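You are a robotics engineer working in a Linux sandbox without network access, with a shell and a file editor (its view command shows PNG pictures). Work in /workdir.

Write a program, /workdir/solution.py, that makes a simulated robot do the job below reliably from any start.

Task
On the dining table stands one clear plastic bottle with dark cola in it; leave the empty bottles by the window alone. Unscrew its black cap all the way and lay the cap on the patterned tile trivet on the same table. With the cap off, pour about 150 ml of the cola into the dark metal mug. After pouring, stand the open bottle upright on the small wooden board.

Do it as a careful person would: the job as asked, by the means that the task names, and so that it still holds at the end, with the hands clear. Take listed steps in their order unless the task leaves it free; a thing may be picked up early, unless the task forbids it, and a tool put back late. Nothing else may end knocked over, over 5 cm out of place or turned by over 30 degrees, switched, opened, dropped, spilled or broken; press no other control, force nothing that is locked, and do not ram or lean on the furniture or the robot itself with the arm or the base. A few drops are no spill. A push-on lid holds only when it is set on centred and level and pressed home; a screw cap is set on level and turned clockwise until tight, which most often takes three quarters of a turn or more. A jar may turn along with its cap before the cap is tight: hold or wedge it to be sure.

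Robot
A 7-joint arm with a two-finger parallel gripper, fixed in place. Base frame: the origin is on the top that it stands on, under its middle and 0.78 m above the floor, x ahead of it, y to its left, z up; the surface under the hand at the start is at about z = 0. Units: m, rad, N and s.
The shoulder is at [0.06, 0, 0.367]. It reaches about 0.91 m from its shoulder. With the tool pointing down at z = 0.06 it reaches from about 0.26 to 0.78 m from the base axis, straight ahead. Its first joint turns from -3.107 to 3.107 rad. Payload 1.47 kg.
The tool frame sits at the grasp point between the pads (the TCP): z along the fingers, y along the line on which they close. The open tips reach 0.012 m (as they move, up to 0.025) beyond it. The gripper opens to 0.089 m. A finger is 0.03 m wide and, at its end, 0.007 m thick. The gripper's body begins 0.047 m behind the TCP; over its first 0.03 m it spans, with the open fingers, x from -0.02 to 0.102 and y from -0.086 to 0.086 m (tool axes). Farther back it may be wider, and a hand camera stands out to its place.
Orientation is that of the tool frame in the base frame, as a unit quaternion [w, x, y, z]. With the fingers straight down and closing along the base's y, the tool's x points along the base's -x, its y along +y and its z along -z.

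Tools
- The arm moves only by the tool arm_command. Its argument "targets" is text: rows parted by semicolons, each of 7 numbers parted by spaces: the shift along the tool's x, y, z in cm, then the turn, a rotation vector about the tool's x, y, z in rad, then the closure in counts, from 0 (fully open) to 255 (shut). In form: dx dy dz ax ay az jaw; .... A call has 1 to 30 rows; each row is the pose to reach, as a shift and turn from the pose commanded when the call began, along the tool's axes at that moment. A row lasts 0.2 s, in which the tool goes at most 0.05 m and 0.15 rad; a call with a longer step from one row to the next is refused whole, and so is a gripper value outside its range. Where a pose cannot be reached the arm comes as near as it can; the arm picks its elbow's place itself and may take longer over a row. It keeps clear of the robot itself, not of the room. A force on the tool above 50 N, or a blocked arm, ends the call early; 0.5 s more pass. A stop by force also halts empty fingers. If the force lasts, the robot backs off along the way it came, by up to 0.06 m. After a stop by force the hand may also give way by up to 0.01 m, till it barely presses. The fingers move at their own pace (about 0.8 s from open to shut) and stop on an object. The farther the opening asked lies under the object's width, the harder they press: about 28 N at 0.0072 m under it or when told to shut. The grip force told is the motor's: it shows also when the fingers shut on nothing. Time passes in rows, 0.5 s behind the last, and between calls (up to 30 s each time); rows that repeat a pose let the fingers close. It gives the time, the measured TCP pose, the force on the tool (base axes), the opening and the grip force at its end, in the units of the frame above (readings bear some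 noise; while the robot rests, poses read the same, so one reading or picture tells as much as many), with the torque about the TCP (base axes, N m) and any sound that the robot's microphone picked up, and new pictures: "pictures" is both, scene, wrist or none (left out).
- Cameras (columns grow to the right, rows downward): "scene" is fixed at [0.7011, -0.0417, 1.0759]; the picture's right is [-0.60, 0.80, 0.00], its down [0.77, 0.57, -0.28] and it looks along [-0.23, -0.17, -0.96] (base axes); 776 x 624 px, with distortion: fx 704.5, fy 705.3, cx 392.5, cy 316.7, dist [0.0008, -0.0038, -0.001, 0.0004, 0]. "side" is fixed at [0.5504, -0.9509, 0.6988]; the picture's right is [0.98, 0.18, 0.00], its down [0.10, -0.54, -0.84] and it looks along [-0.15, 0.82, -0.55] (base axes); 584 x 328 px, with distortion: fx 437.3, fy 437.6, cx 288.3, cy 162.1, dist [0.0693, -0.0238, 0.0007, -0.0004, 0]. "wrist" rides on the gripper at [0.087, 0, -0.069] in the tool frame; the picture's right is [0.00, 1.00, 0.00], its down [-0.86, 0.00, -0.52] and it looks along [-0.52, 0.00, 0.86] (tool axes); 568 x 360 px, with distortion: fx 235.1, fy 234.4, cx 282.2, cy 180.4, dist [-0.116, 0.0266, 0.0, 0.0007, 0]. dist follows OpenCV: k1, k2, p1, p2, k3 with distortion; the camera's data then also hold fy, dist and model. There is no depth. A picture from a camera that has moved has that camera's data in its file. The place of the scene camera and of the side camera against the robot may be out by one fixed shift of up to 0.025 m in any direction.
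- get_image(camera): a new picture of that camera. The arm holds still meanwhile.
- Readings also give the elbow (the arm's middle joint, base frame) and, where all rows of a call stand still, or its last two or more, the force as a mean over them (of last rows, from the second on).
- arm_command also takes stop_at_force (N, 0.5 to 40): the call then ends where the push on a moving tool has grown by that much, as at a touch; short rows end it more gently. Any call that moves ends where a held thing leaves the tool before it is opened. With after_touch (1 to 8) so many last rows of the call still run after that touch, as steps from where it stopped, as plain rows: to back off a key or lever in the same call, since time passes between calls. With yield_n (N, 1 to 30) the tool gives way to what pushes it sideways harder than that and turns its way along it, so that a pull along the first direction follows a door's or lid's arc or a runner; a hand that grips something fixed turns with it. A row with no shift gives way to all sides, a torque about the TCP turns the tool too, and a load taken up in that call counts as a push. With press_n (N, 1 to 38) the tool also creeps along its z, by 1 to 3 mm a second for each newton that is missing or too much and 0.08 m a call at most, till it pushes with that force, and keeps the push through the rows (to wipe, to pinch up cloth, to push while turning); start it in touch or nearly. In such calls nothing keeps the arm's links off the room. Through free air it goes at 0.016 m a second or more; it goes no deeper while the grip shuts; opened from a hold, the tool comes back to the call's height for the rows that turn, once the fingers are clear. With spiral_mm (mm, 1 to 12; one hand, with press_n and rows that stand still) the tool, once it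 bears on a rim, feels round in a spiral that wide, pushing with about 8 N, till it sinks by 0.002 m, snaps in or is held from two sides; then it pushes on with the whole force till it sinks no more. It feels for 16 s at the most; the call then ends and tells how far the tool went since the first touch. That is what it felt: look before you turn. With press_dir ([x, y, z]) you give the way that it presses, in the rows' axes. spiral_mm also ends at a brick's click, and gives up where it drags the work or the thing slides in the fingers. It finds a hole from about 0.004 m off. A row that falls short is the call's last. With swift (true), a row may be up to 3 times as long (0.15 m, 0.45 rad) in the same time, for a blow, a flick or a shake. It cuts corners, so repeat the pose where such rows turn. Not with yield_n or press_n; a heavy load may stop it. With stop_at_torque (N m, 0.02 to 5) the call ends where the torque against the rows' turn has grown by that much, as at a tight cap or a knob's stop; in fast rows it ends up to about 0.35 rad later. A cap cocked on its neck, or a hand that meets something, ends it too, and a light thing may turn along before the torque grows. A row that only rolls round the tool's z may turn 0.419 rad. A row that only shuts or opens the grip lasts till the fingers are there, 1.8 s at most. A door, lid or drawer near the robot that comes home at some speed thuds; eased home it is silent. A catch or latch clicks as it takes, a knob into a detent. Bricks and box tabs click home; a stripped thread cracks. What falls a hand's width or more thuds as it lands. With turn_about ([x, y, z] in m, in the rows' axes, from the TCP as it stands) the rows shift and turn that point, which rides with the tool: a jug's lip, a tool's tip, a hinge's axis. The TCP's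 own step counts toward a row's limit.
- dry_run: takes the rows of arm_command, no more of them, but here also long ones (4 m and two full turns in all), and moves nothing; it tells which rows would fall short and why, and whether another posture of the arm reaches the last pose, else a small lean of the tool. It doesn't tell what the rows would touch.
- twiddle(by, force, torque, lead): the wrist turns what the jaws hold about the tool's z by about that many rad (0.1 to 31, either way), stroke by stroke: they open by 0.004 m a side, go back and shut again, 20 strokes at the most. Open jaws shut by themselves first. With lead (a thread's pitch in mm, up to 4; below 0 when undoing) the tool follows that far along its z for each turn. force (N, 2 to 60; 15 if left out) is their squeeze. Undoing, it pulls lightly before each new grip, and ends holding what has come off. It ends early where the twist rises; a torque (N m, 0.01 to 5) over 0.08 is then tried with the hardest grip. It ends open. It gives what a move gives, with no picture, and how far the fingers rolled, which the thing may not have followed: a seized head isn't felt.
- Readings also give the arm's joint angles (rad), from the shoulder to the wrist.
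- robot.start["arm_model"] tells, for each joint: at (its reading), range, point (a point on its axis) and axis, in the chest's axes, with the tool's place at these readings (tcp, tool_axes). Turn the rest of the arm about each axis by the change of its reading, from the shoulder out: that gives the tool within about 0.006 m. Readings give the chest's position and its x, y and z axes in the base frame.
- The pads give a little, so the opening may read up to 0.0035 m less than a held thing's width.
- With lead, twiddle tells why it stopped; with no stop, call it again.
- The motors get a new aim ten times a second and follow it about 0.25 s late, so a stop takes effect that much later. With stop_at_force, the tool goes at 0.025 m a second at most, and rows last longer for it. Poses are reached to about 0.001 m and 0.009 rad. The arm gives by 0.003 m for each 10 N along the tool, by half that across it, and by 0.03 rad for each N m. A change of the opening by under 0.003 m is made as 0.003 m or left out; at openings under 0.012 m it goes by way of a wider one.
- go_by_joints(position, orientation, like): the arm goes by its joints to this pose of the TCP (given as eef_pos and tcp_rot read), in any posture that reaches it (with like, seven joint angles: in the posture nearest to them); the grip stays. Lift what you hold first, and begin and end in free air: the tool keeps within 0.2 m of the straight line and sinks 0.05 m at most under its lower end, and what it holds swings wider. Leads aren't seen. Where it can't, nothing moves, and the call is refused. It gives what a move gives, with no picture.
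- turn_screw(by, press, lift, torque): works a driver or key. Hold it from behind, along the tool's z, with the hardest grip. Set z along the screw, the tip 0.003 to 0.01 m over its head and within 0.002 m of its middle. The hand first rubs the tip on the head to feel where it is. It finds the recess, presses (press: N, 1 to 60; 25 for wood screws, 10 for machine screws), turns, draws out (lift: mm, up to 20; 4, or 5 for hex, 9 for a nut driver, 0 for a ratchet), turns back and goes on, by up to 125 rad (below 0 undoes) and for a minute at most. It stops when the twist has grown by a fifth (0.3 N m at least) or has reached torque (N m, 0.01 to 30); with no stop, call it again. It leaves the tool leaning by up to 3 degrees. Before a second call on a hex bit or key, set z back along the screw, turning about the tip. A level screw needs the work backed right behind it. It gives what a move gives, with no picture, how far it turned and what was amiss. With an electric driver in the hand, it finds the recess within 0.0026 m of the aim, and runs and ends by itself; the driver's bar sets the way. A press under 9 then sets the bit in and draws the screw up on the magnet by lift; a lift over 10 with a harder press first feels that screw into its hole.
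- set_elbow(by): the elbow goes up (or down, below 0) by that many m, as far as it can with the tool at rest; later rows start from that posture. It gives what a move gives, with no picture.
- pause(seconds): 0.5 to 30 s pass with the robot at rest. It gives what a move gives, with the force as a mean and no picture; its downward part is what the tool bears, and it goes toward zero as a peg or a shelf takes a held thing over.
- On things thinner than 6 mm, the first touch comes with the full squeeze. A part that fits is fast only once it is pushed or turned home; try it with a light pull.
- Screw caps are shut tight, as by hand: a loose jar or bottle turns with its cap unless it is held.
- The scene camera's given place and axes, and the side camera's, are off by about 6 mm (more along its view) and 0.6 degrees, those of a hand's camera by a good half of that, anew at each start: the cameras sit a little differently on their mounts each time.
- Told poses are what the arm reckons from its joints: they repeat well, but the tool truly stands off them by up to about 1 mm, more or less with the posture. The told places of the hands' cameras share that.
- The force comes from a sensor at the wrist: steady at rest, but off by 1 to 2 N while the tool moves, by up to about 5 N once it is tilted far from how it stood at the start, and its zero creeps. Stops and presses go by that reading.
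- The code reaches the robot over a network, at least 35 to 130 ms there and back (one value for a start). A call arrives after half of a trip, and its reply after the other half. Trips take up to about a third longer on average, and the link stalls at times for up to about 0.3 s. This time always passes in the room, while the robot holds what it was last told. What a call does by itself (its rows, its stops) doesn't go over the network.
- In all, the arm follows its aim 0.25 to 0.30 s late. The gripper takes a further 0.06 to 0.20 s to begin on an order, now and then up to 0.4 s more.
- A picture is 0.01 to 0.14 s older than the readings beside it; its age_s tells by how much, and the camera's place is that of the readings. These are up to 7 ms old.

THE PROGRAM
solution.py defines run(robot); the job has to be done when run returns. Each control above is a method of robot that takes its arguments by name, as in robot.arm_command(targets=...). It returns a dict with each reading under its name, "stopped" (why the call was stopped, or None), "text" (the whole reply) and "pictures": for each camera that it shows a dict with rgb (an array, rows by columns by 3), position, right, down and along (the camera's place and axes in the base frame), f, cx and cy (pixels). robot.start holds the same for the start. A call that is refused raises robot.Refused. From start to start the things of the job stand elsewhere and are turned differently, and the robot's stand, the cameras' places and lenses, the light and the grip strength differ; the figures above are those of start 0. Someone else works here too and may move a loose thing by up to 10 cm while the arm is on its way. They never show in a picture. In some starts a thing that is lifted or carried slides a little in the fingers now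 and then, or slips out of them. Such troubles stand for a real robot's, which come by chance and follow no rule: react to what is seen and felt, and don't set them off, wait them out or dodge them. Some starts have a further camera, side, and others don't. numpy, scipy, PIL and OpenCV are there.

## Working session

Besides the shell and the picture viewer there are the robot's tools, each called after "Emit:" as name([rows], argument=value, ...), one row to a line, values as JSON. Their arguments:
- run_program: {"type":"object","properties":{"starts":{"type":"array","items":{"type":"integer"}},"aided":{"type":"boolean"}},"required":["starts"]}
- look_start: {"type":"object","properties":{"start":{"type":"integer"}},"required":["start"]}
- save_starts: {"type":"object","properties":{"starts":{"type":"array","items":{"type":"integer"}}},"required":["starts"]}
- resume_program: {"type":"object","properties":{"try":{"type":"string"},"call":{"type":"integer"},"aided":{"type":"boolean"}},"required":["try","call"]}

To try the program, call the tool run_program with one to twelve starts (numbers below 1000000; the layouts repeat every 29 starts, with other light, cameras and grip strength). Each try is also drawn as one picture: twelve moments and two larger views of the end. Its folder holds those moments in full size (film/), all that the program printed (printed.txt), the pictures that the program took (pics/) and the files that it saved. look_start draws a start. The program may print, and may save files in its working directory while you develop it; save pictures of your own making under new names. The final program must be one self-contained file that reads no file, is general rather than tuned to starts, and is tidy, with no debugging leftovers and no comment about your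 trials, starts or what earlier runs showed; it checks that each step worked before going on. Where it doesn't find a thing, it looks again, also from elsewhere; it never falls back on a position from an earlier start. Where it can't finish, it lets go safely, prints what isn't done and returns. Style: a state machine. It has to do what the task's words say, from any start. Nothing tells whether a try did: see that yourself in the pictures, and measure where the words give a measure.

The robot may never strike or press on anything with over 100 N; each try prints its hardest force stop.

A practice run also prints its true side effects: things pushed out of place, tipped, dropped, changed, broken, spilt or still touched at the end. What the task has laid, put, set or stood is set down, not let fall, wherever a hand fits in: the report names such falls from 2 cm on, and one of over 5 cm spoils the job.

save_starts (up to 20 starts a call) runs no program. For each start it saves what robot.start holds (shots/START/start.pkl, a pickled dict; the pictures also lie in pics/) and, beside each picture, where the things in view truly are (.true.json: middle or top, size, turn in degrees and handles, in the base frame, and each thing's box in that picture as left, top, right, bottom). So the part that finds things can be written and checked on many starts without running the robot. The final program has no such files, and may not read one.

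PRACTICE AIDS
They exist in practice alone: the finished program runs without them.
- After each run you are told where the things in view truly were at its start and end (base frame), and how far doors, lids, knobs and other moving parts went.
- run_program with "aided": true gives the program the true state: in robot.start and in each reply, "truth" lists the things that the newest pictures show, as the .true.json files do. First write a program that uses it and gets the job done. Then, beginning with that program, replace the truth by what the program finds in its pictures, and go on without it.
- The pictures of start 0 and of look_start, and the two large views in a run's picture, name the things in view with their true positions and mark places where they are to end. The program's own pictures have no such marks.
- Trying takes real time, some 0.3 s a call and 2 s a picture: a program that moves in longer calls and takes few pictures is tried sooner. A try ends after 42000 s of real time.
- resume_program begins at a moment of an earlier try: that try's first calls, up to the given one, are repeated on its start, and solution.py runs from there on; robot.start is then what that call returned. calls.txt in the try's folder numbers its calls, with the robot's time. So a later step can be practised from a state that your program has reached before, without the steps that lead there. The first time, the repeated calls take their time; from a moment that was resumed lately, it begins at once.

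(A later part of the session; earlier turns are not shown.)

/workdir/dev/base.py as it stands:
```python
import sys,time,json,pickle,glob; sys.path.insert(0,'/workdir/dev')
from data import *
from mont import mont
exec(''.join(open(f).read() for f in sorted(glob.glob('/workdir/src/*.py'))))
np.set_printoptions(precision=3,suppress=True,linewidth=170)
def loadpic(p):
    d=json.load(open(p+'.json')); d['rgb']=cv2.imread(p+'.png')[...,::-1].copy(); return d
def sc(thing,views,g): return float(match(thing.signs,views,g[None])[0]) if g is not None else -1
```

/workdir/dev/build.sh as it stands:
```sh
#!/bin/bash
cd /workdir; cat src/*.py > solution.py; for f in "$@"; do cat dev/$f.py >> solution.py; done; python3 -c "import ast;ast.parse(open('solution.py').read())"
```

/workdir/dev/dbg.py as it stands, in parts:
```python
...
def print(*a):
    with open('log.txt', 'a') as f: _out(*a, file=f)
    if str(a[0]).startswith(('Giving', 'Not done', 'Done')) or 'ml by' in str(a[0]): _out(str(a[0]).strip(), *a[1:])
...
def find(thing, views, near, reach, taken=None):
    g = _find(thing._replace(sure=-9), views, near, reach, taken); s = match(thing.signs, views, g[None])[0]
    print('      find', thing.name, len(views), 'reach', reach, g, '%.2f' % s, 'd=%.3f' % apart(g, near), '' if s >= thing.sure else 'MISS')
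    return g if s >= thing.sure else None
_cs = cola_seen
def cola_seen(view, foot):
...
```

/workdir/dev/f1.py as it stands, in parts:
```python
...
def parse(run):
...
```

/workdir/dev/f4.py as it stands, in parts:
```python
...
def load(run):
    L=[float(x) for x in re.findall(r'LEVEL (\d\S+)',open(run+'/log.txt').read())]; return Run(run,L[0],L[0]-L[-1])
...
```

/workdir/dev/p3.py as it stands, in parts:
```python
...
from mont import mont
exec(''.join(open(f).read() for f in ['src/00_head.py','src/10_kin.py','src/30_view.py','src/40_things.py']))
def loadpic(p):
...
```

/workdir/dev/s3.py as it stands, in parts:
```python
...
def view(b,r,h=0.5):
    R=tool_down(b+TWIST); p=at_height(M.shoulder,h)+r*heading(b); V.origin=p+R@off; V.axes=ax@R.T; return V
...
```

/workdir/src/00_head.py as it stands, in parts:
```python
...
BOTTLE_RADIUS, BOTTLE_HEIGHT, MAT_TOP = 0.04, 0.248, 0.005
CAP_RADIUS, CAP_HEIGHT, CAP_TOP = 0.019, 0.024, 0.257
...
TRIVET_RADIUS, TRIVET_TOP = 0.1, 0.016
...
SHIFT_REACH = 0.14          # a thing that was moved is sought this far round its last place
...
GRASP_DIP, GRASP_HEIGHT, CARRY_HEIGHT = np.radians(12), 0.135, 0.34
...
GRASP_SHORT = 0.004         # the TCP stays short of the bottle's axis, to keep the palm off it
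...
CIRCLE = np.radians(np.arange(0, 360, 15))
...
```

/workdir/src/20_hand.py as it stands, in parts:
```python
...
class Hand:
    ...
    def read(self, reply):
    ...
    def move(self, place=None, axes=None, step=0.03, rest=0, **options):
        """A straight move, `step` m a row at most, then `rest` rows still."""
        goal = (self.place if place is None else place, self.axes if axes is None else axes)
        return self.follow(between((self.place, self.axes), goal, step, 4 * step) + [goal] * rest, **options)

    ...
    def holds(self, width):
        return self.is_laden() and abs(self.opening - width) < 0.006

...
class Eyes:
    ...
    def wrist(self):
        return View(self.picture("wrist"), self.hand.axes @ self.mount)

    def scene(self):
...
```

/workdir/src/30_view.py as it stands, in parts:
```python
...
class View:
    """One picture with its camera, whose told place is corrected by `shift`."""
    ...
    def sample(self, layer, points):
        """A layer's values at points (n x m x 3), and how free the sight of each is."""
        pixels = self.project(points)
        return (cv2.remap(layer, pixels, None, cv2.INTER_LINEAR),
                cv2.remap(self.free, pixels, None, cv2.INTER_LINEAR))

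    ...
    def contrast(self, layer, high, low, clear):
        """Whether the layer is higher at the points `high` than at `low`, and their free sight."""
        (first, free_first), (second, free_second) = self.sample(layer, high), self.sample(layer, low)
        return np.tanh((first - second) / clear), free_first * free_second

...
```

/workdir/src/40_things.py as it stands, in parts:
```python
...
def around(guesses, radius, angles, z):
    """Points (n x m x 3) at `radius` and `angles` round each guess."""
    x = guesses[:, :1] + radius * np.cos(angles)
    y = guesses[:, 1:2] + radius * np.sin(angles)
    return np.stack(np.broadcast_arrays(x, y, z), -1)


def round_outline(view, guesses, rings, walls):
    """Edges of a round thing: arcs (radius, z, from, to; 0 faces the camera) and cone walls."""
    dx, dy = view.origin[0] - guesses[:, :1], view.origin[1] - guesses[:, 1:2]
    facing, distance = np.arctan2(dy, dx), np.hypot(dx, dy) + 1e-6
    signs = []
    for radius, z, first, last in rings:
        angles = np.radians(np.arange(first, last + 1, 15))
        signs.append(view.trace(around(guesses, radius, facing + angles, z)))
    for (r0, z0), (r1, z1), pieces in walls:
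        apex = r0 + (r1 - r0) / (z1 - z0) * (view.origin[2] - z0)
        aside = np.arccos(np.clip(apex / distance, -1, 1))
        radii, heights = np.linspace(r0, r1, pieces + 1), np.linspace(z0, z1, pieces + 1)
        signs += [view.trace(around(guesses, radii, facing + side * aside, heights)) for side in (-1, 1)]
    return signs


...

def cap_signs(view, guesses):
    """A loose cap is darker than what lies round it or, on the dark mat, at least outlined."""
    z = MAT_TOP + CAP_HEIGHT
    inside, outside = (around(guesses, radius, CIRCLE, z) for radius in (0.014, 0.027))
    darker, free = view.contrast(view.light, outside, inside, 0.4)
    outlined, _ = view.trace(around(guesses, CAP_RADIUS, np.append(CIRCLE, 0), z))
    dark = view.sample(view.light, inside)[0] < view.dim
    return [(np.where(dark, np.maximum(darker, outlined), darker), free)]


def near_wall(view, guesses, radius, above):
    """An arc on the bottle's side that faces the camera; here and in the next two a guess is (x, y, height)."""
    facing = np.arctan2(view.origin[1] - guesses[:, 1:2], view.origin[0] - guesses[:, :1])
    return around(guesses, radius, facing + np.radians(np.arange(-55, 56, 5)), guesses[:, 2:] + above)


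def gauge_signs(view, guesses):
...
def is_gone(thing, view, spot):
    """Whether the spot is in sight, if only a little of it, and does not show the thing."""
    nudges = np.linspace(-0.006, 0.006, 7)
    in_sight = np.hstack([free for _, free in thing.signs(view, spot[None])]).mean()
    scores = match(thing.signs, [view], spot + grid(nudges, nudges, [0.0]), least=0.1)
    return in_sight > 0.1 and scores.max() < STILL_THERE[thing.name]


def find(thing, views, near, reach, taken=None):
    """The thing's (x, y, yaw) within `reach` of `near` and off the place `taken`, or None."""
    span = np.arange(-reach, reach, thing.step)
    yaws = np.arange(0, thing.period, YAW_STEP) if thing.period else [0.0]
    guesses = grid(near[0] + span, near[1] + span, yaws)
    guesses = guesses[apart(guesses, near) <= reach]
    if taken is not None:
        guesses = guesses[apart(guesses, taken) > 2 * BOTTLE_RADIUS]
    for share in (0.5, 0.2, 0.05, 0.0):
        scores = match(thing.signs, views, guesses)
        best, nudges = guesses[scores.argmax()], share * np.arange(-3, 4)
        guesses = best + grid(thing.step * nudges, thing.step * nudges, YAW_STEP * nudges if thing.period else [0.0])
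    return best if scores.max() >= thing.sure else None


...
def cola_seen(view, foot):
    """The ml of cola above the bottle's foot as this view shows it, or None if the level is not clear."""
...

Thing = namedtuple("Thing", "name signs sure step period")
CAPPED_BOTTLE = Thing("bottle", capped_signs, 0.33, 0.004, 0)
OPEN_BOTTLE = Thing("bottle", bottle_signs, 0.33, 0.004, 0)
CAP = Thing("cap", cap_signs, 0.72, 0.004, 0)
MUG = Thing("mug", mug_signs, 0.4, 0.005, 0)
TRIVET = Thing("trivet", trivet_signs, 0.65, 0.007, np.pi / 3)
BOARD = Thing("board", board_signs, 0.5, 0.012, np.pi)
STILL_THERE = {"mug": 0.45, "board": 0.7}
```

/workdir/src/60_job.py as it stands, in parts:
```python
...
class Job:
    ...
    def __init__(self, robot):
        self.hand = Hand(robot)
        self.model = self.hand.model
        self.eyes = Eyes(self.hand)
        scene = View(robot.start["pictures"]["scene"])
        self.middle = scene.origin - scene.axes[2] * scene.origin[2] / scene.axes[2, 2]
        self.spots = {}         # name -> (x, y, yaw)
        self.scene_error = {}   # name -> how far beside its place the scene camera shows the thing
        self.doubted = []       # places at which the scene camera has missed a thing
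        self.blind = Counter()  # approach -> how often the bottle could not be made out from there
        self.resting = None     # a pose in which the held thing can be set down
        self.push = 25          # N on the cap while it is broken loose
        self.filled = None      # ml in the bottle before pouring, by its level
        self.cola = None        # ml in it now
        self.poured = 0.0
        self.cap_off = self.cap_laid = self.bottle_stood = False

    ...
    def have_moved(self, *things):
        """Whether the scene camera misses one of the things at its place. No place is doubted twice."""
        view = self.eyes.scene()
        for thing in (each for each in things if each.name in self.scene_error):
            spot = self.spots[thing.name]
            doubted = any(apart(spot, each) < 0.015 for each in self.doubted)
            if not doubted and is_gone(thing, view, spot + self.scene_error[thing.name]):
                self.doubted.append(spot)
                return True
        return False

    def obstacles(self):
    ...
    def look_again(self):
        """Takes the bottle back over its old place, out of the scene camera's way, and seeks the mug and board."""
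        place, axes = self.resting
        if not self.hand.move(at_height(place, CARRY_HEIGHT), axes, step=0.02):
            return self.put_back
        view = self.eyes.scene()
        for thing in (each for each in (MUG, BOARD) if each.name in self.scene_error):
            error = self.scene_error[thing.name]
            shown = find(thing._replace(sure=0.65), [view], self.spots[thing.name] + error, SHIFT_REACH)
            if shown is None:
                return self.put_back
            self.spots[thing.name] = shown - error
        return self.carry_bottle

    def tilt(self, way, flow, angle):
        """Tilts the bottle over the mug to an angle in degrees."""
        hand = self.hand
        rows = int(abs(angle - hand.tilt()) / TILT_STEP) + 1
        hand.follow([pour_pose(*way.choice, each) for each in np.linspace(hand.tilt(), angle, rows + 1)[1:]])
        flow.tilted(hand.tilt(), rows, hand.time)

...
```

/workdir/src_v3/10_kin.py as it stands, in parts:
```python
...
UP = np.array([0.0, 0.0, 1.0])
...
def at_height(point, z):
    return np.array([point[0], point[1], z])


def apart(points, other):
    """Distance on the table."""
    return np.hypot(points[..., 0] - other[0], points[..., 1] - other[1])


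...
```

View /workdir/view/m.png

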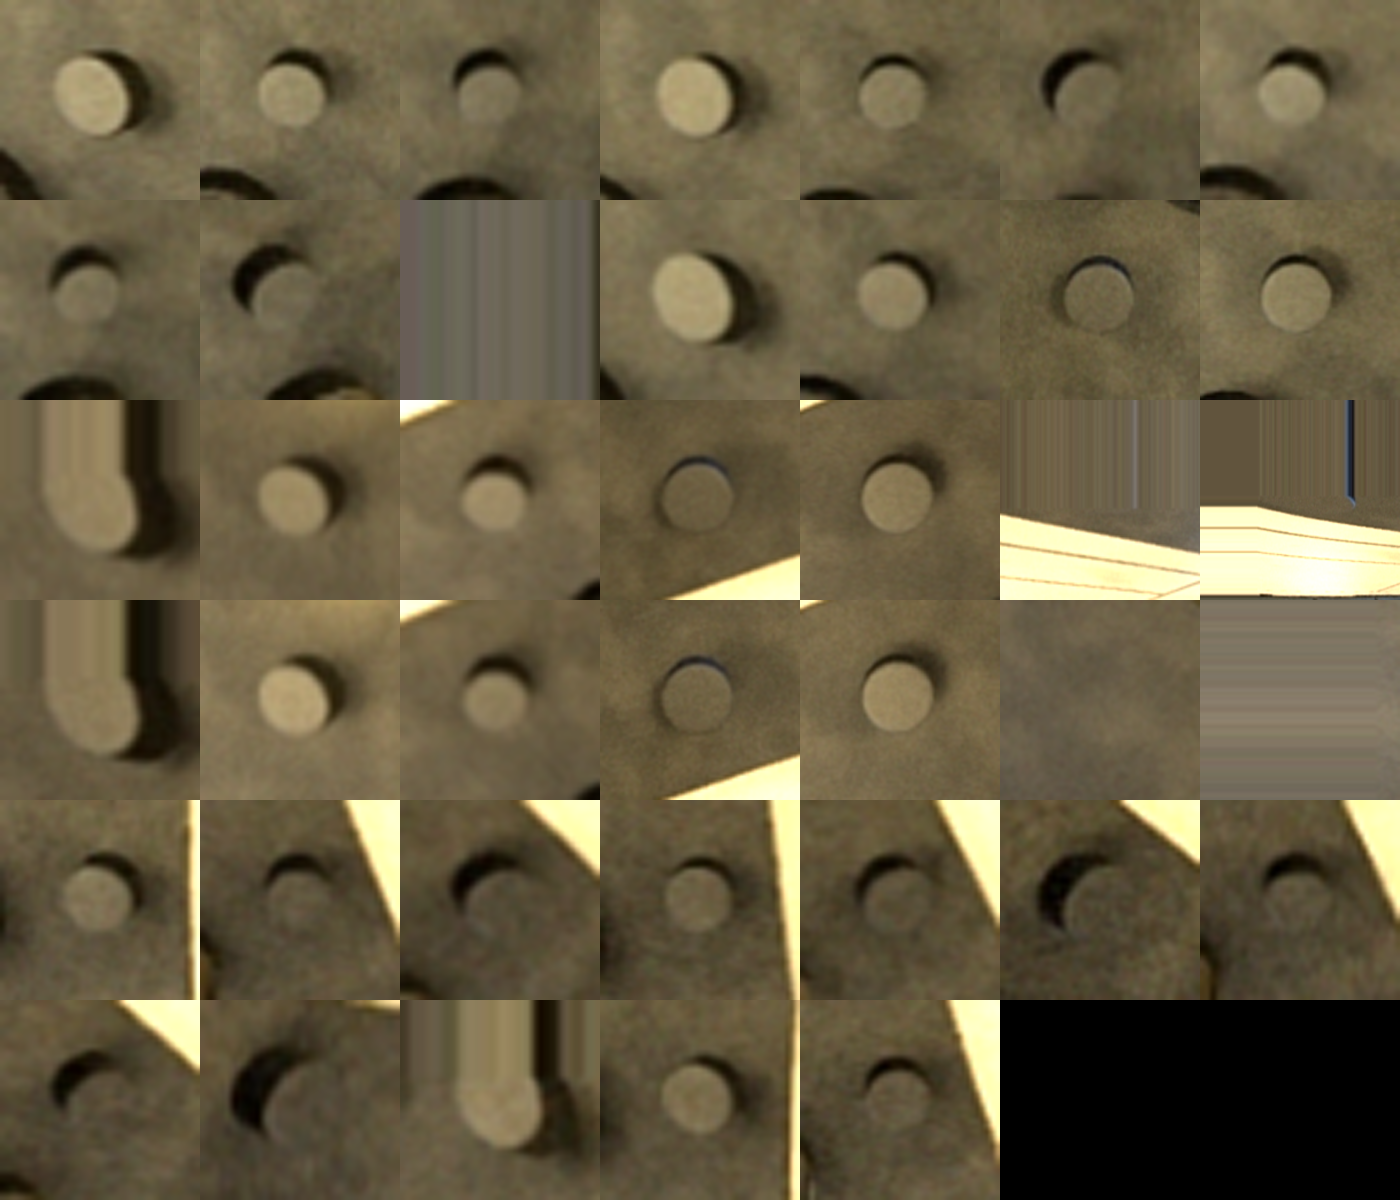

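```bash
cd /workdir && cat > dev/c5.py <<'EOF'
exec(open('/workdir/dev/f1.py').read().split("if __name"+"__")[0])
def groups(run):
    W=[(f[:-5],json.load(open(f))) for f in sorted(glob.glob(run+'/pics/*_wrist.json'))][6:]
    hi=[f for f,j in W if j['position'][2]>0.55]
    lo=[f for f,j in W if 0.36<j['position'][2]<0.39 and j['along'][2]<-0.7]
    return [hi[i:i+3] for i in range(0,len(hi)-2,3)], lo
def mk(clear, arc, full, gap):
  def wall_signs(view, guesses):
    top, foot = (CAP_RADIUS, MAT_TOP + CAP_HEIGHT), (CAP_RADIUS, MAT_TOP)
    facing = np.arctan2(view.origin[1] - guesses[:, 1:2], view.origin[0] - guesses[:, :1]) + np.radians(np.arange(-arc, arc+1, 10))
    lid, wall, front = (around(guesses, CAP_RADIUS + g, facing, z) for g, z in ((-gap, top[1]), (0, MAT_TOP + CAP_HEIGHT / 2), (gap, MAT_TOP)))
    rings=[(*top, -full, full), (*foot, -75, 75)]
    return [view.contrast(view.light, lid, wall, clear), view.contrast(view.light, front, wall, clear)] + round_outline(view, guesses, rings, [])
  return wall_signs
TH=[CAP._replace(sure=-1,signs=mk(*a)) for a in [(0.2,50,180,0.007),(0.2,50,105,0.007),(0.12,60,120,0.01)]]
for run in ['runs/020_start17','runs/020_start20','runs/020_start27','runs/018_start15']:
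    true=[r for r in parse(run) if r['who'].startswith('move<touch_down<_b2')][-1]['p']*[1,1,0]
    hi,lo=groups(run)
    for G in hi[:4 if '20_start20' not in run else 2]:
        V=[View(loadpic(f)) for f in G]; out=[]
        for th in TH:
            g=find(th,V,true,0.02); f=find(th,V,np.array([.45,.0,0]),0.6,true)
            out.append('%.2f d=%.3f | %.2f %s'%(sc(th,V,g),apart(g,true),sc(th,V,f),f[:2].round(2)))
        print(run[-12:],'    '.join(out))
    for f in lo[:4]:
        V=[View(loadpic(f))]
        if apart(V[0].origin,true)>0.12: continue
        print('   close','    '.join('%.2f d=%.3f'%(sc(th,V,g),apart(g,true)) for th in TH for g in [find(th,V,true,0.04)]))
EOF
time python3 dev/c5.py
```

```text
/020_start17 0.80 d=0.005 | 0.60 [0.68 0.12]    0.84 d=0.005 | 0.76 [0.68 0.12]    0.85 d=0.005 | 0.73 [0.67 0.12]
/020_start17 0.78 d=0.004 | 0.61 [0.37 0.02]    0.84 d=0.004 | 0.67 [0.68 0.11]    0.84 d=0.004 | 0.67 [0.38 0.34]
/020_start17 0.78 d=0.006 | 0.65 [0.27 0.05]    0.83 d=0.006 | 0.75 [0.67 0.12]    0.83 d=0.006 | 0.74 [0.67 0.12]
/020_start17 0.84 d=0.004 | 0.60 [0.68 0.13]    0.86 d=0.005 | 0.76 [0.68 0.13]    0.87 d=0.005 | 0.75 [0.67 0.13]
   close 0.82 d=0.000    0.90 d=0.001    0.90 d=0.001
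   close 0.84 d=0.003    0.88 d=0.002    0.89 d=0.002
   close 0.84 d=0.001    0.90 d=0.001    0.91 d=0.001
   close 0.84 d=0.003    0.90 d=0.002    0.90 d=0.002
/020_start20 0.87 d=0.005 | 0.56 [0.67 0.12]    0.88 d=0.005 | 0.72 [0.67 0.12]    0.89 d=0.005 | 0.71 [0.38 0.35]
/020_start20 0.88 d=0.004 | 0.55 [0.68 0.12]    0.88 d=0.004 | 0.73 [0.68 0.13]    0.89 d=0.005 | 0.71 [0.38 0.35]
   close 0.81 d=0.001    0.85 d=0.001    0.87 d=0.001
   close 0.87 d=0.002    0.88 d=0.002    0.89 d=0.002
   close 0.81 d=0.002    0.86 d=0.002    0.88 d=0.001
   close 0.86 d=0.003    0.87 d=0.002    0.89 d=0.002
/020_start27 0.77 d=0.002 | 0.58 [0.56 0.3 ]    0.85 d=0.002 | 0.74 [0.67 0.06]    0.85 d=0.002 | 0.73 [0.56 0.3 ]
/020_start27 0.76 d=0.001 | 0.70 [ 0.36 -0.05]    0.84 d=0.002 | 0.78 [ 0.36 -0.05]    0.84 d=0.002 | 0.76 [ 0.36 -0.05]
/020_start27 0.69 d=0.004 | 0.66 [ 0.29 -0.05]    0.83 d=0.004 | 0.76 [0.68 0.06]    0.81 d=0.004 | 0.77 [0.37 0.28]
/020_start27 0.80 d=0.002 | 0.60 [0.67 0.06]    0.83 d=0.003 | 0.73 [0.67 0.07]    0.84 d=0.002 | 0.73 [0.67 0.07]
/018_start15 0.73 d=0.004 | 0.56 [0.67 0.12]    0.75 d=0.004 | 0.72 [0.67 0.12]    0.76 d=0.005 | 0.70 [0.67 0.13]
/018_start15 0.71 d=0.003 | 0.62 [0.37 0.02]    0.74 d=0.004 | 0.70 [0.68 0.12]    0.76 d=0.004 | 0.70 [0.67 0.12]
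/018_start15 0.76 d=0.002 | 0.61 [0.35 0.02]    0.78 d=0.002 | 0.77 [0.67 0.12]    0.79 d=0.003 | 0.76 [0.67 0.12]
/018_start15 0.76 d=0.003 | 0.60 [0.67 0.14]    0.75 d=0.004 | 0.76 [0.67 0.14]    0.77 d=0.005 | 0.75 [0.67 0.14]
real	1m44.472s
user	1m44.096s
sys	0m0.386s
```

```bash
cd /workdir && python3 - <<'EOF'
def sub(path, old, new):
    s=open(path).read(); assert s.count(old)==1,(path,old,s.count(old)); open(path,'w').write(s.replace(old,new))
s=open('src/40_things.py').read()
a=s.index('def cap_signs'); b=s.index('def near_wall')
s=s[:a]+'''def cap_signs(view, guesses):
    inside, outside = (around(guesses, radius, CIRCLE, TRIVET_TOP + CAP_HEIGHT / 2) for radius in (0.014, 0.027))
    return [view.contrast(view.light, outside, inside, 0.4)]


def cap_on_mat_signs(view, guesses):
    """Against the dark mat a cap shows only by its outline and its darker side."""
    steps = [(-0.007, MAT_TOP + CAP_HEIGHT), (0, MAT_TOP + CAP_HEIGHT / 2), (0.007, MAT_TOP)]
    top, side, front = (near_wall(view, guesses, CAP_RADIUS + gap, z)[:, ::2] for gap, z in steps)
    signs = round_outline(view, guesses, [(CAP_RADIUS, MAT_TOP + CAP_HEIGHT, 0, 360), (CAP_RADIUS, MAT_TOP, -75, 75)])
    signs += [view.contrast(view.light, top, side, 0.2), view.contrast(view.light, front, side, 0.2)]
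    dark = (view.sample(view.light, top)[0] < view.dim).mean(1, keepdims=True)
    return [(found * dark, free) for found, free in signs]


'''+s[b:]
open('src/40_things.py','w').write(s)
sub('src/40_things.py','def round_outline(view, guesses, rings, walls):','def round_outline(view, guesses, rings, walls=()):')
sub('src/40_things.py','''    return best if scores.max() >= thing.sure else None
''','''    if scores.max() >= thing.sure:
        return best
    return find(thing.other_look, views, near, reach, taken) if thing.other_look else None
''')
sub('src/40_things.py','''Thing = namedtuple("Thing", "name signs sure step period")
CAPPED_BOTTLE = Thing("bottle", capped_signs, 0.33, 0.004, 0)
OPEN_BOTTLE = Thing("bottle", bottle_signs, 0.33, 0.004, 0)
CAP = Thing("cap", cap_signs, 0.72, 0.004, 0)
MUG = Thing("mug", mug_signs, 0.4, 0.005, 0)
TRIVET = Thing("trivet", trivet_signs, 0.65, 0.007, np.pi / 3)
BOARD = Thing("board", board_signs, 0.5, 0.012, np.pi)
''','''# `sure` is the match that counts as found, `step` the search's pitch, `period` the turn after which it looks the same.
Thing = namedtuple("Thing", "name signs sure step period other_look", defaults=[0, None])
CAPPED_BOTTLE = Thing("bottle", capped_signs, 0.33, 0.004)
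OPEN_BOTTLE = Thing("bottle", bottle_signs, 0.33, 0.004)
CAP = Thing("cap", cap_signs, 0.72, 0.004, other_look=Thing("cap", cap_on_mat_signs, 0.68, 0.004))
MUG = Thing("mug", mug_signs, 0.4, 0.005)
TRIVET = Thing("trivet", trivet_signs, 0.65, 0.007, period=np.pi / 3)
BOARD = Thing("board", board_signs, 0.5, 0.012, period=np.pi)
''')
s=open('dev/c5.py').read()
import re
s=re.sub(r'TH=\[.*','TH=[CAP.other_look._replace(sure=-1)]',s)
s=s.replace("for run in ['runs/020_start17','runs/020_start20','runs/020_start27','runs/018_start15']:","for run in ['runs/020_start17','runs/020_start20','runs/020_start27','runs/018_start15']+sorted(glob.glob('runs/017_start11[0-35-7]')):")
s=s.replace("if r['who'].startswith('move<touch_down<_b2')][-1]","if r['who'].startswith(('move<touch_down<_b2','move<touch_down<lay_cap'))][0]")
open('dev/c5.py','w').write(s)
EOF
time python3 dev/c5.py
```

```text
/020_start17 0.81 d=0.004 | 0.60 [0.67 0.12]
/020_start17 0.79 d=0.004 | 0.54 [0.68 0.11]
/020_start17 0.78 d=0.006 | 0.57 [0.67 0.12]
/020_start17 0.84 d=0.003 | 0.60 [0.67 0.13]
   close 0.82 d=0.001
   close 0.84 d=0.002
   close 0.84 d=0.001
   close 0.85 d=0.002
/020_start20 0.88 d=0.004 | 0.57 [0.67 0.12]
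/020_start20 0.88 d=0.004 | 0.56 [0.68 0.13]
   close 0.81 d=0.001
   close 0.86 d=0.003
   close 0.81 d=0.001
   close 0.86 d=0.003
/020_start27 0.77 d=0.003 | 0.58 [0.56 0.3 ]
/020_start27 0.77 d=0.002 | 0.54 [0.67 0.06]
/020_start27 0.70 d=0.005 | 0.58 [0.67 0.06]
/020_start27 0.81 d=0.002 | 0.60 [0.67 0.06]
/018_start15 0.72 d=0.004 | 0.56 [0.67 0.12]
/018_start15 0.71 d=0.003 | 0.54 [0.68 0.12]
/018_start15 0.76 d=0.002 | 0.60 [0.67 0.12]
/018_start15 0.76 d=0.004 | 0.60 [0.67 0.14]
017_start110 0.56 d=0.009 | 0.55 [0.68 0.13]
017_start110 0.59 d=0.011 | 0.64 [0.39 0.45]
   close 0.16 d=0.012
017_start111 0.35 d=0.012 | 0.57 [0.67 0.12]
017_start111 0.35 d=0.011 | 0.62 [0.37 0.44]
   close 0.17 d=0.013
017_start112 0.54 d=0.005 | 0.52 [0.67 0.12]
017_start112 0.51 d=0.005 | 0.60 [0.4  0.43]
   close 0.16 d=0.011
017_start113 0.59 d=0.001 | 0.59 [0.64 0.15]
017_start113 0.53 d=0.001 | 0.62 [0.36 0.47]
   close 0.16 d=0.029
017_start115 0.33 d=0.011 | 0.60 [0.68 0.13]
017_start115 0.32 d=0.012 | 0.60 [0.39 0.44]
   close 0.16 d=0.011
017_start116 0.36 d=0.012 | 0.55 [ 0.55 -0.43]
017_start116 0.37 d=0.012 | 0.59 [ 0.57 -0.  ]
   close 0.16 d=0.014
017_start117 0.29 d=0.010 | 0.59 [0.66 0.11]
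017_start117 0.28 d=0.010 | 0.59 [0.37 0.44]
   close 0.14 d=0.017
real	1m36.000s
user	1m34.100s
sys	0m1.570s
```

```bash
cd /workdir && python3 - <<'EOF'
def sub(path, old, new):
    s=open(path).read(); assert s.count(old)==1,(path,old,s.count(old)); open(path,'w').write(s.replace(old,new))
sub('dev/dbg.py',"    return g if s >= thing.sure else None\n","    return g if s >= thing.sure else find(thing.other_look, views, near, reach, taken) if thing.other_look else None\n")
sub('src/60_job.py','''        self.doubted = []       # places at which the scene camera has missed a thing
''','''        self.missed = []        # (thing, place) that the scene camera has not shown there
''')
sub('src/60_job.py','''        """Whether the scene camera misses one of the things at its place. No place is doubted twice."""
        view = self.eyes.scene()
        for thing in (each for each in things if each.name in self.scene_error):
            spot = self.spots[thing.name]
            doubted = any(apart(spot, each) < 0.015 for each in self.doubted)
            if not doubted and is_gone(thing, view, spot + self.scene_error[thing.name]):
                self.doubted.append(spot)
                return True
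        return False
''','''        """Whether the scene camera misses one of the things at its place. No place is doubted twice."""
        view = self.eyes.scene()
        for thing in (each for each in things if each.name in self.scene_error):
            spot = self.spots[thing.name]
            doubted = any(apart(spot, place) < 0.015 for _, place in self.missed)
            if not doubted and is_gone(thing, view, spot + self.scene_error[thing.name]):
                self.missed.append((thing, spot))
                return True
        return False
''')
sub('src/60_job.py','''        """Takes the bottle back over its old place, out of the scene camera's way, and seeks the mug and board."""
        place, axes = self.resting
        if not self.hand.move(at_height(place, CARRY_HEIGHT), axes, step=0.02):
            return self.put_back
        view = self.eyes.scene()
        for thing in (each for each in (MUG, BOARD) if each.name in self.scene_error):
            error = self.scene_error[thing.name]
            shown = find(thing._replace(sure=0.65), [view], self.spots[thing.name] + error, SHIFT_REACH)
            if shown is None:
                return self.put_back
            self.spots[thing.name] = shown - error
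        return self.carry_bottle
''','''        """Takes the bottle back over its old place, out of the scene camera's way, and seeks what was missed."""
        (place, axes), (thing, spot) = self.resting, self.missed[-1]
        if not self.hand.move(at_height(place, CARRY_HEIGHT), axes, step=0.02):
            return self.put_back
        error = self.scene_error[thing.name]
        shown = find(thing._replace(sure=SURE_FROM_ONE_VIEW), [self.eyes.scene()], spot + error, SHIFT_REACH)
        if shown is None:
            return self.put_back
        self.spots[thing.name] = shown - error
        return self.carry_bottle
''')
sub('src/40_things.py','''STILL_THERE = {"mug": 0.45, "board": 0.7}
''','''STILL_THERE = {"mug": 0.45, "board": 0.7}
SURE_FROM_ONE_VIEW = 0.65
''')
EOF
grep -h STANDS runs/019_*/log.txt runs/020_*/log.txt | awk '{print $2, $4, $6, $NF}' | sort | column -c 200
```

```text
bash: column: command not found
```

```bash
cd /workdir && grep -h STANDS runs/019_*/log.txt runs/020_*/log.txt | awk '{print $2, $4, $6, ($NF=="GONE"?"G":"-")}' | sort | paste - - - - - - - -; grep -h -B1 -A3 ' s  look_again' runs/019_*/log.txt | grep 'find\|STANDS' | cut -c1-120
```

```text
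board 0.04 0.31 -	board 0.04 0.31 -	board 0.07 0.61 -	board 0.18 0.50 G	board 0.19 0.91 -	board 0.27 0.48 G	board 0.29 0.14 G	board 0.50 0.19 G
board 0.50 0.90 -	board 0.57 0.89 -	board 0.64 0.87 -	board 0.64 0.87 -	board 0.65 0.90 -	board 0.71 0.90 -	board 0.82 0.81 -	board 0.82 0.87 -
board 0.85 0.88 -	board 1.00 0.85 -	board 1.00 0.85 -	board 1.00 0.85 -	board 1.00 0.85 -	board 1.00 0.87 -	board 1.00 0.87 -	board 1.00 0.87 -
board 1.00 0.89 -	board 1.00 0.89 -	board 1.00 0.89 -	board 1.00 0.89 -	board 1.00 0.91 -	mug 0.00 0.00 -	mug 0.00 0.00 -	mug 0.00 0.00 -
mug 0.00 0.00 -	mug 0.00 0.00 -	mug 0.00 0.00 -	mug 0.00 0.01 -	mug 0.00 0.03 -	mug 0.00 0.05 -	mug 0.00 0.06 -	mug 0.02 0.37 -
mug 0.04 0.39 -	mug 0.05 0.50 -	mug 0.06 0.48 -	mug 0.10 0.95 -	mug 0.13 0.90 -	mug 0.19 0.57 -	mug 0.19 0.63 -	mug 0.20 0.14 G
mug 0.30 0.98 -	mug 0.39 0.95 -	mug 0.43 0.89 -	mug 0.44 0.92 -	mug 0.53 0.73 -	mug 0.54 -0.02 G	mug 0.59 0.81 -	mug 0.60 0.06 G
mug 0.61 0.80 -	mug 0.68 0.60 -	mug 0.68 0.61 -	mug 0.68 0.64 -	mug 0.73 0.71 -	mug 0.74 0.71 -	mug 0.82 0.84 -	mug 0.89 0.82 -
mug 0.91 0.72 -	mug 0.92 0.75 -	mug 1.00 0.68 -	mug 1.00 0.69 -	mug 1.00 0.76 -	mug 1.00 0.77 -	mug 1.00 0.77 -	mug 1.00 0.77 -
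mug 1.00 0.77 -	mug 1.00 0.78 -	mug 1.00 0.78 -	mug 1.00 0.78 -	mug 1.00 0.79 -	mug 1.00 0.80 -	mug 1.00 0.80 -	mug 1.00 0.81 -
mug 1.00 0.81 -	mug 1.00 0.81 -	mug 1.00 0.83 -	mug 1.00 0.83 -	mug 1.00 0.84 -	mug 1.00 0.84 -	mug 1.00 0.84 -	mug 1.00 0.84 -
mug 1.00 0.85 -							
      find mug 1 reach 0.14 [0.2712 0.3712 0.    ] 0.78 d=0.078 
      find board 1 reach 0.14 [0.3762 0.4972 0.7941] 0.89 d=0.001 
      STANDS board sight 0.27 borne 0.48 [-0.004  0.004  0.   ] GONE
      find mug 1 reach 0.14 [0.2709 0.3714 0.    ] 0.77 d=0.000 
      find board 1 reach 0.14 [0.3778 0.4958 0.8029] 0.89 d=0.085 
      STANDS mug sight 0.20 borne 0.14 [0.002 0.006 0.   ] GONE
      find mug 1 reach 0.14 [0.1808 0.3402 0.    ] 0.84 d=0.080 
      find board 1 reach 0.14 [0.3579 0.504  0.8029] 0.85 d=0.000 
      STANDS board sight 0.50 borne 0.19 [-0.006 -0.004  0.   ] GONE
      find mug 1 reach 0.14 [0.181  0.3399 0.    ] 0.85 d=0.000 
      find board 1 reach 0.14 [0.3583 0.5044 0.8029] 0.86 d=0.084 
      find mug 1 reach 0.14 [0.2363 0.2875 0.    ] 0.80 d=0.051 
      find board 1 reach 0.14 [0.3828 0.4457 0.7854] 0.88 d=0.002 
      STANDS board sight 0.29 borne 0.14 [0.006 0.006 0.   ] GONE
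      find mug 1 reach 0.14 [0.2365 0.2877 0.    ] 0.80 d=0.000 
      find board 1 reach 0.14 [0.382  0.4443 0.7592] 0.88 d=0.086 
```

```bash
cd /workdir && for d in runs/013_* runs/01[5-9]_* runs/020_*; do f=$d/log.txt; [ -f $f ] || f=$d/printed.txt; z=$(grep 'touch_down<stand\|<stand_bottle' $f | grep 'stopped' | tail -1 | sed 's/[^[]*\[\([^]]*\)\].*/\1/' | awk '{print $3}'); [ -n "$z" ] && echo "$(basename $d) $z"; done | sort -k2 | paste - - - -
```

```text
013_start38 0.146	017_start109 0.1464	013_start37 0.1466	017_start110 0.1467
013_start29 0.1468	019_start21 0.1468	017_start107 0.1469	016_start104 0.147
017_start106 0.147	017_start116 0.1471	013_start39 0.1472	017_start112 0.1472
019_start25 0.1472	013_start53 0.1474	017_start113 0.1476	019_start15 0.148
013_start40 0.1494	017_start115 0.1496	017_start108 0.1533	020_start20 0.1534
017_start117 0.1553	016_start103 0.1556	018_start14 0.159	016_start105 0.1598
017_start111 0.1601	018_start13 0.1656	020_start17 0.166	013_start34 0.1732
019_start13 0.1907			
```

```bash
cd /workdir && cat > dev/heldpic.py <<'EOF'


# ---- dev only: wrist pictures while the bottle is held
def _pic(self, tag):
    hand = self.hand
    if not hand.holds(2 * BOTTLE_RADIUS): return
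    v = self.eyes.wrist(); a = at_height(hand.axes[:, 2], 0)
    foot = hand.place + GRASP_SHORT * a / np.linalg.norm(a) - GRASP_HEIGHT * UP
    print('      HELD', tag, 'tilt %.0f' % hand.tilt(), 't', hand.time)
    if hand.tilt() < 5: cola_seen(v, foot)
def _hw(name):
    f = getattr(Job, name)
    def g(self, *a):
        _pic(self, name); return f(self, *a)
    g.__name__ = name; setattr(Job, name, g)
for _n in ('lift_bottle', 'have_moved'): _hw(_n)
EOF
bash dev/build.sh dbg heldpic && echo ok
```

```text
ok
```

Emit:
run_program(starts=[118,119,120,121,122,123,124,125,126,127,128,129])

```text
start 118: the program ran to its end; ended at 191 s after 121 calls; force stops 0; side effects: none; picture: runs/021_start118/film.png
truly, at the start (base frame, m): soda bottle middle [0.693, 0.127, 0.129], turned 45.0 degrees; middle pewter measure middle [0.51, 0.327, 0.075], turned 85.0 degrees; small board middle [0.396, 0.453, 0.006], turned 45.0 degrees; lid middle [0.693, 0.127, 0.245], turned 45.0 degrees
truly, at the end (base frame, m): soda bottle middle [0.387, 0.463, 0.136], turned 68.0 degrees; middle pewter measure middle [0.51, 0.327, 0.075], turned 85.0 degrees; small board middle [0.396, 0.453, 0.006], turned 45.0 degrees
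Poured 150 ml by weight, 158 ml by level.
Done, with 156 ml poured.

start 119: the program ran to its end; ended at 503 s after 301 calls; force stops 0; side effects: none; picture: runs/021_start119/film.png
truly, at the start (base frame, m): soda bottle middle [0.658, 0.163, 0.129], turned 45.0 degrees; middle pewter measure middle [0.417, 0.306, 0.075], turned -39.0 degrees; small board middle [0.361, 0.488, 0.006], turned 45.0 degrees
truly, at the end (base frame, m): soda bottle middle [0.658, 0.169, 0.129], turned 53.0 degrees; middle pewter measure middle [0.417, 0.306, 0.075], turned -39.0 degrees; small board middle [0.361, 0.488, 0.006], turned 45.0 degrees; rubber drip mat middle [0.658, 0.162, 0.003], turned 45.0 degrees
Giving up: the step survey keeps failing
Not done: stand the bottle on the board

start 120: the program ran to its end; ended at 180 s after 117 calls; force stops 0; side effects: none; picture: runs/021_start120/film.png
truly, at the start (base frame, m): soda bottle middle [0.693, 0.127, 0.129], turned 45.0 degrees; middle pewter measure middle [0.571, 0.358, 0.075], turned 136.0 degrees; small board middle [0.396, 0.452, 0.006], turned 45.0 degrees; lid middle [0.693, 0.127, 0.245], turned 45.0 degrees; tile trivet middle [0.325, 0.071, 0.008], turned 67.0 degrees
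truly, at the end (base frame, m): soda bottle middle [0.396, 0.446, 0.136], turned 92.0 degrees; middle pewter measure middle [0.571, 0.358, 0.075], turned 136.0 degrees; small board middle [0.396, 0.452, 0.006], turned 45.0 degrees
Poured 149 ml by weight, 149 ml by level.
Done, with 149 ml poured.

start 121: the program ran to its end; ended at 182 s after 123 calls; force stops 0; side effects: none; picture: runs/021_start121/film.png
truly, at the start (base frame, m): soda bottle middle [0.728, 0.092, 0.129], turned 45.0 degrees; middle pewter measure middle [0.3, 0.274, 0.075], turned 72.0 degrees; small board middle [0.431, 0.417, 0.006], turned 45.0 degrees
truly, at the end (base frame, m): soda bottle middle [0.433, 0.405, 0.136], turned 132.0 degrees; middle pewter measure middle [0.3, 0.274, 0.075], turned 72.0 degrees; small board middle [0.431, 0.417, 0.006], turned 45.0 degrees
Poured 150 ml by weight, 198 ml by level.
Done, with 188 ml poured.

start 122: the program ran to its end; ended at 179 s after 118 calls; force stops 0; side effects: none; picture: runs/021_start122/film.png
truly, at the start (base frame, m): soda bottle middle [0.693, 0.127, 0.129], turned 45.0 degrees; middle pewter measure middle [0.582, 0.346, 0.075], turned 31.0 degrees; small board middle [0.396, 0.452, 0.006], turned 45.0 degrees
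truly, at the end (base frame, m): soda bottle middle [0.392, 0.441, 0.136], turned 86.0 degrees; middle pewter measure middle [0.582, 0.346, 0.075], turned 31.0 degrees; small board middle [0.396, 0.452, 0.006], turned 45.0 degrees
Poured 149 ml by weight, 138 ml by level.
Done, with 140 ml poured.

start 123: the program ran to its end; ended at 172 s after 120 calls; force stops 0; side effects: none; picture: runs/021_start123/film.png
truly, at the start (base frame, m): soda bottle middle [0.658, 0.163, 0.129], turned 45.0 degrees; middle pewter measure middle [0.394, 0.304, 0.075], turned 145.0 degrees; small board middle [0.361, 0.488, 0.006], turned 45.0 degrees; lid middle [0.658, 0.163, 0.245], turned 45.0 degrees
truly, at the end (base frame, m): soda bottle middle [0.363, 0.488, 0.136], turned 137.0 degrees; middle pewter measure middle [0.394, 0.304, 0.075], turned 145.0 degrees; small board middle [0.361, 0.488, 0.006], turned 45.0 degrees
Poured 144 ml by weight, 149 ml by level.
Done, with 148 ml poured.

start 124: the program ran to its end; ended at 187 s after 117 calls; force stops 0; side effects: none; picture: runs/021_start124/film.png
truly, at the start (base frame, m): soda bottle middle [0.693, 0.127, 0.129], turned 45.0 degrees; middle pewter measure middle [0.531, 0.367, 0.075], turned -180.0 degrees; small board middle [0.396, 0.453, 0.006], turned 45.0 degrees; lid middle [0.693, 0.127, 0.245], turned 45.0 degrees; tile trivet middle [0.325, 0.071, 0.008], turned 67.0 degrees
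truly, at the end (base frame, m): soda bottle middle [0.396, 0.448, 0.136], turned 92.0 degrees; middle pewter measure middle [0.531, 0.367, 0.075], turned -180.0 degrees; small board middle [0.396, 0.453, 0.006], turned 45.0 degrees
Poured 149 ml by weight, 149 ml by level.
Done, with 149 ml poured.

start 125: the program ran to its end; ended at 186 s after 119 calls; force stops 0; side effects: none; picture: runs/021_start125/film.png
truly, at the start (base frame, m): soda bottle middle [0.728, 0.092, 0.129], turned 45.0 degrees; middle pewter measure middle [0.292, 0.264, 0.075], turned 24.0 degrees; small board middle [0.431, 0.417, 0.006], turned 45.0 degrees; lid middle [0.728, 0.092, 0.245], turned 45.0 degrees; tile trivet middle [0.361, 0.035, 0.008], turned 67.0 degrees
truly, at the end (base frame, m): soda bottle middle [0.431, 0.418, 0.136], turned 60.0 degrees; middle pewter measure middle [0.292, 0.264, 0.075], turned 24.0 degrees; small board middle [0.431, 0.417, 0.006], turned 45.0 degrees
Poured 150 ml by weight, 168 ml by level.
Done, with 164 ml poured.

start 126: the program ran to its end; ended at 224 s after 144 calls; force stops 0; side effects: none; picture: runs/021_start126/film.png
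truly, at the start (base frame, m): soda bottle middle [0.693, 0.127, 0.129], turned 45.0 degrees; middle pewter measure middle [0.613, 0.376, 0.075], turned -65.0 degrees; small board middle [0.396, 0.453, 0.006], turned 45.0 degrees; lid middle [0.693, 0.127, 0.245], turned 45.0 degrees; tile trivet middle [0.325, 0.071, 0.008], turned 67.0 degrees
truly, at the end (base frame, m): soda bottle middle [0.391, 0.45, 0.136], turned 105.0 degrees; middle pewter measure middle [0.613, 0.376, 0.075], turned -65.0 degrees; small board middle [0.396, 0.453, 0.006], turned 45.0 degrees
Poured 148 ml by weight, 162 ml by level.
Done, with 159 ml poured.

start 127: the program ran to its end; ended at 214 s after 150 calls; force stops 0; side effects: soda bottle tipped; picture: runs/021_start127/film.png
truly, at the start (base frame, m): soda bottle middle [0.693, 0.056, 0.129], turned 45.0 degrees; middle pewter measure middle [0.549, 0.283, 0.075], turned 104.0 degrees; small board middle [0.396, 0.382, 0.006], turned 45.0 degrees; lid middle [0.693, 0.056, 0.245], turned 45.0 degrees; tile trivet middle [0.325, 0.0, 0.008], turned 67.0 degrees
truly, at the end (base frame, m): soda bottle middle [0.591, 0.155, 0.044], turned -136.0 degrees; middle pewter measure middle [0.548, 0.281, 0.075], turned 104.0 degrees; small board middle [0.396, 0.382, 0.006], turned 45.0 degrees
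Giving up: cannot find the cap
Not done: lay the cap on the trivet, pour 150 ml into the mug (0 ml are in it), stand the bottle on the board

start 128: the program ran to its end; ended at 182 s after 119 calls; force stops 0; side effects: none; picture: runs/021_start128/film.png
truly, at the start (base frame, m): soda bottle middle [0.658, 0.163, 0.129], turned 45.0 degrees; middle pewter measure middle [0.541, 0.43, 0.075], turned -24.0 degrees; small board middle [0.361, 0.488, 0.006], turned 45.0 degrees
truly, at the end (base frame, m): soda bottle middle [0.358, 0.486, 0.136], turned 90.0 degrees; middle pewter measure middle [0.541, 0.43, 0.075], turned -24.0 degrees; small board middle [0.361, 0.488, 0.006], turned 45.0 degrees
Poured 148 ml by weight, 145 ml by level.
Done, with 145 ml poured.

start 129: the program ran to its end; ended at 194 s after 130 calls; force stops 0; side effects: none; picture: runs/021_start129/film.png
truly, at the start (base frame, m): soda bottle middle [0.658, 0.163, 0.129], turned 45.0 degrees; middle pewter measure middle [0.245, 0.356, 0.075], turned -144.0 degrees; small board middle [0.361, 0.488, 0.006], turned 45.0 degrees; lid middle [0.658, 0.163, 0.245], turned 45.0 degrees; tile trivet middle [0.29, 0.106, 0.008], turned 67.0 degrees
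truly, at the end (base frame, m): soda bottle middle [0.366, 0.508, 0.136], turned 153.0 degrees; middle pewter measure middle [0.245, 0.356, 0.075], turned -144.0 degrees; small board middle [0.361, 0.488, 0.006], turned 45.0 degrees
Poured 150 ml by weight, 140 ml by level.
Done, with 142 ml poured.
```

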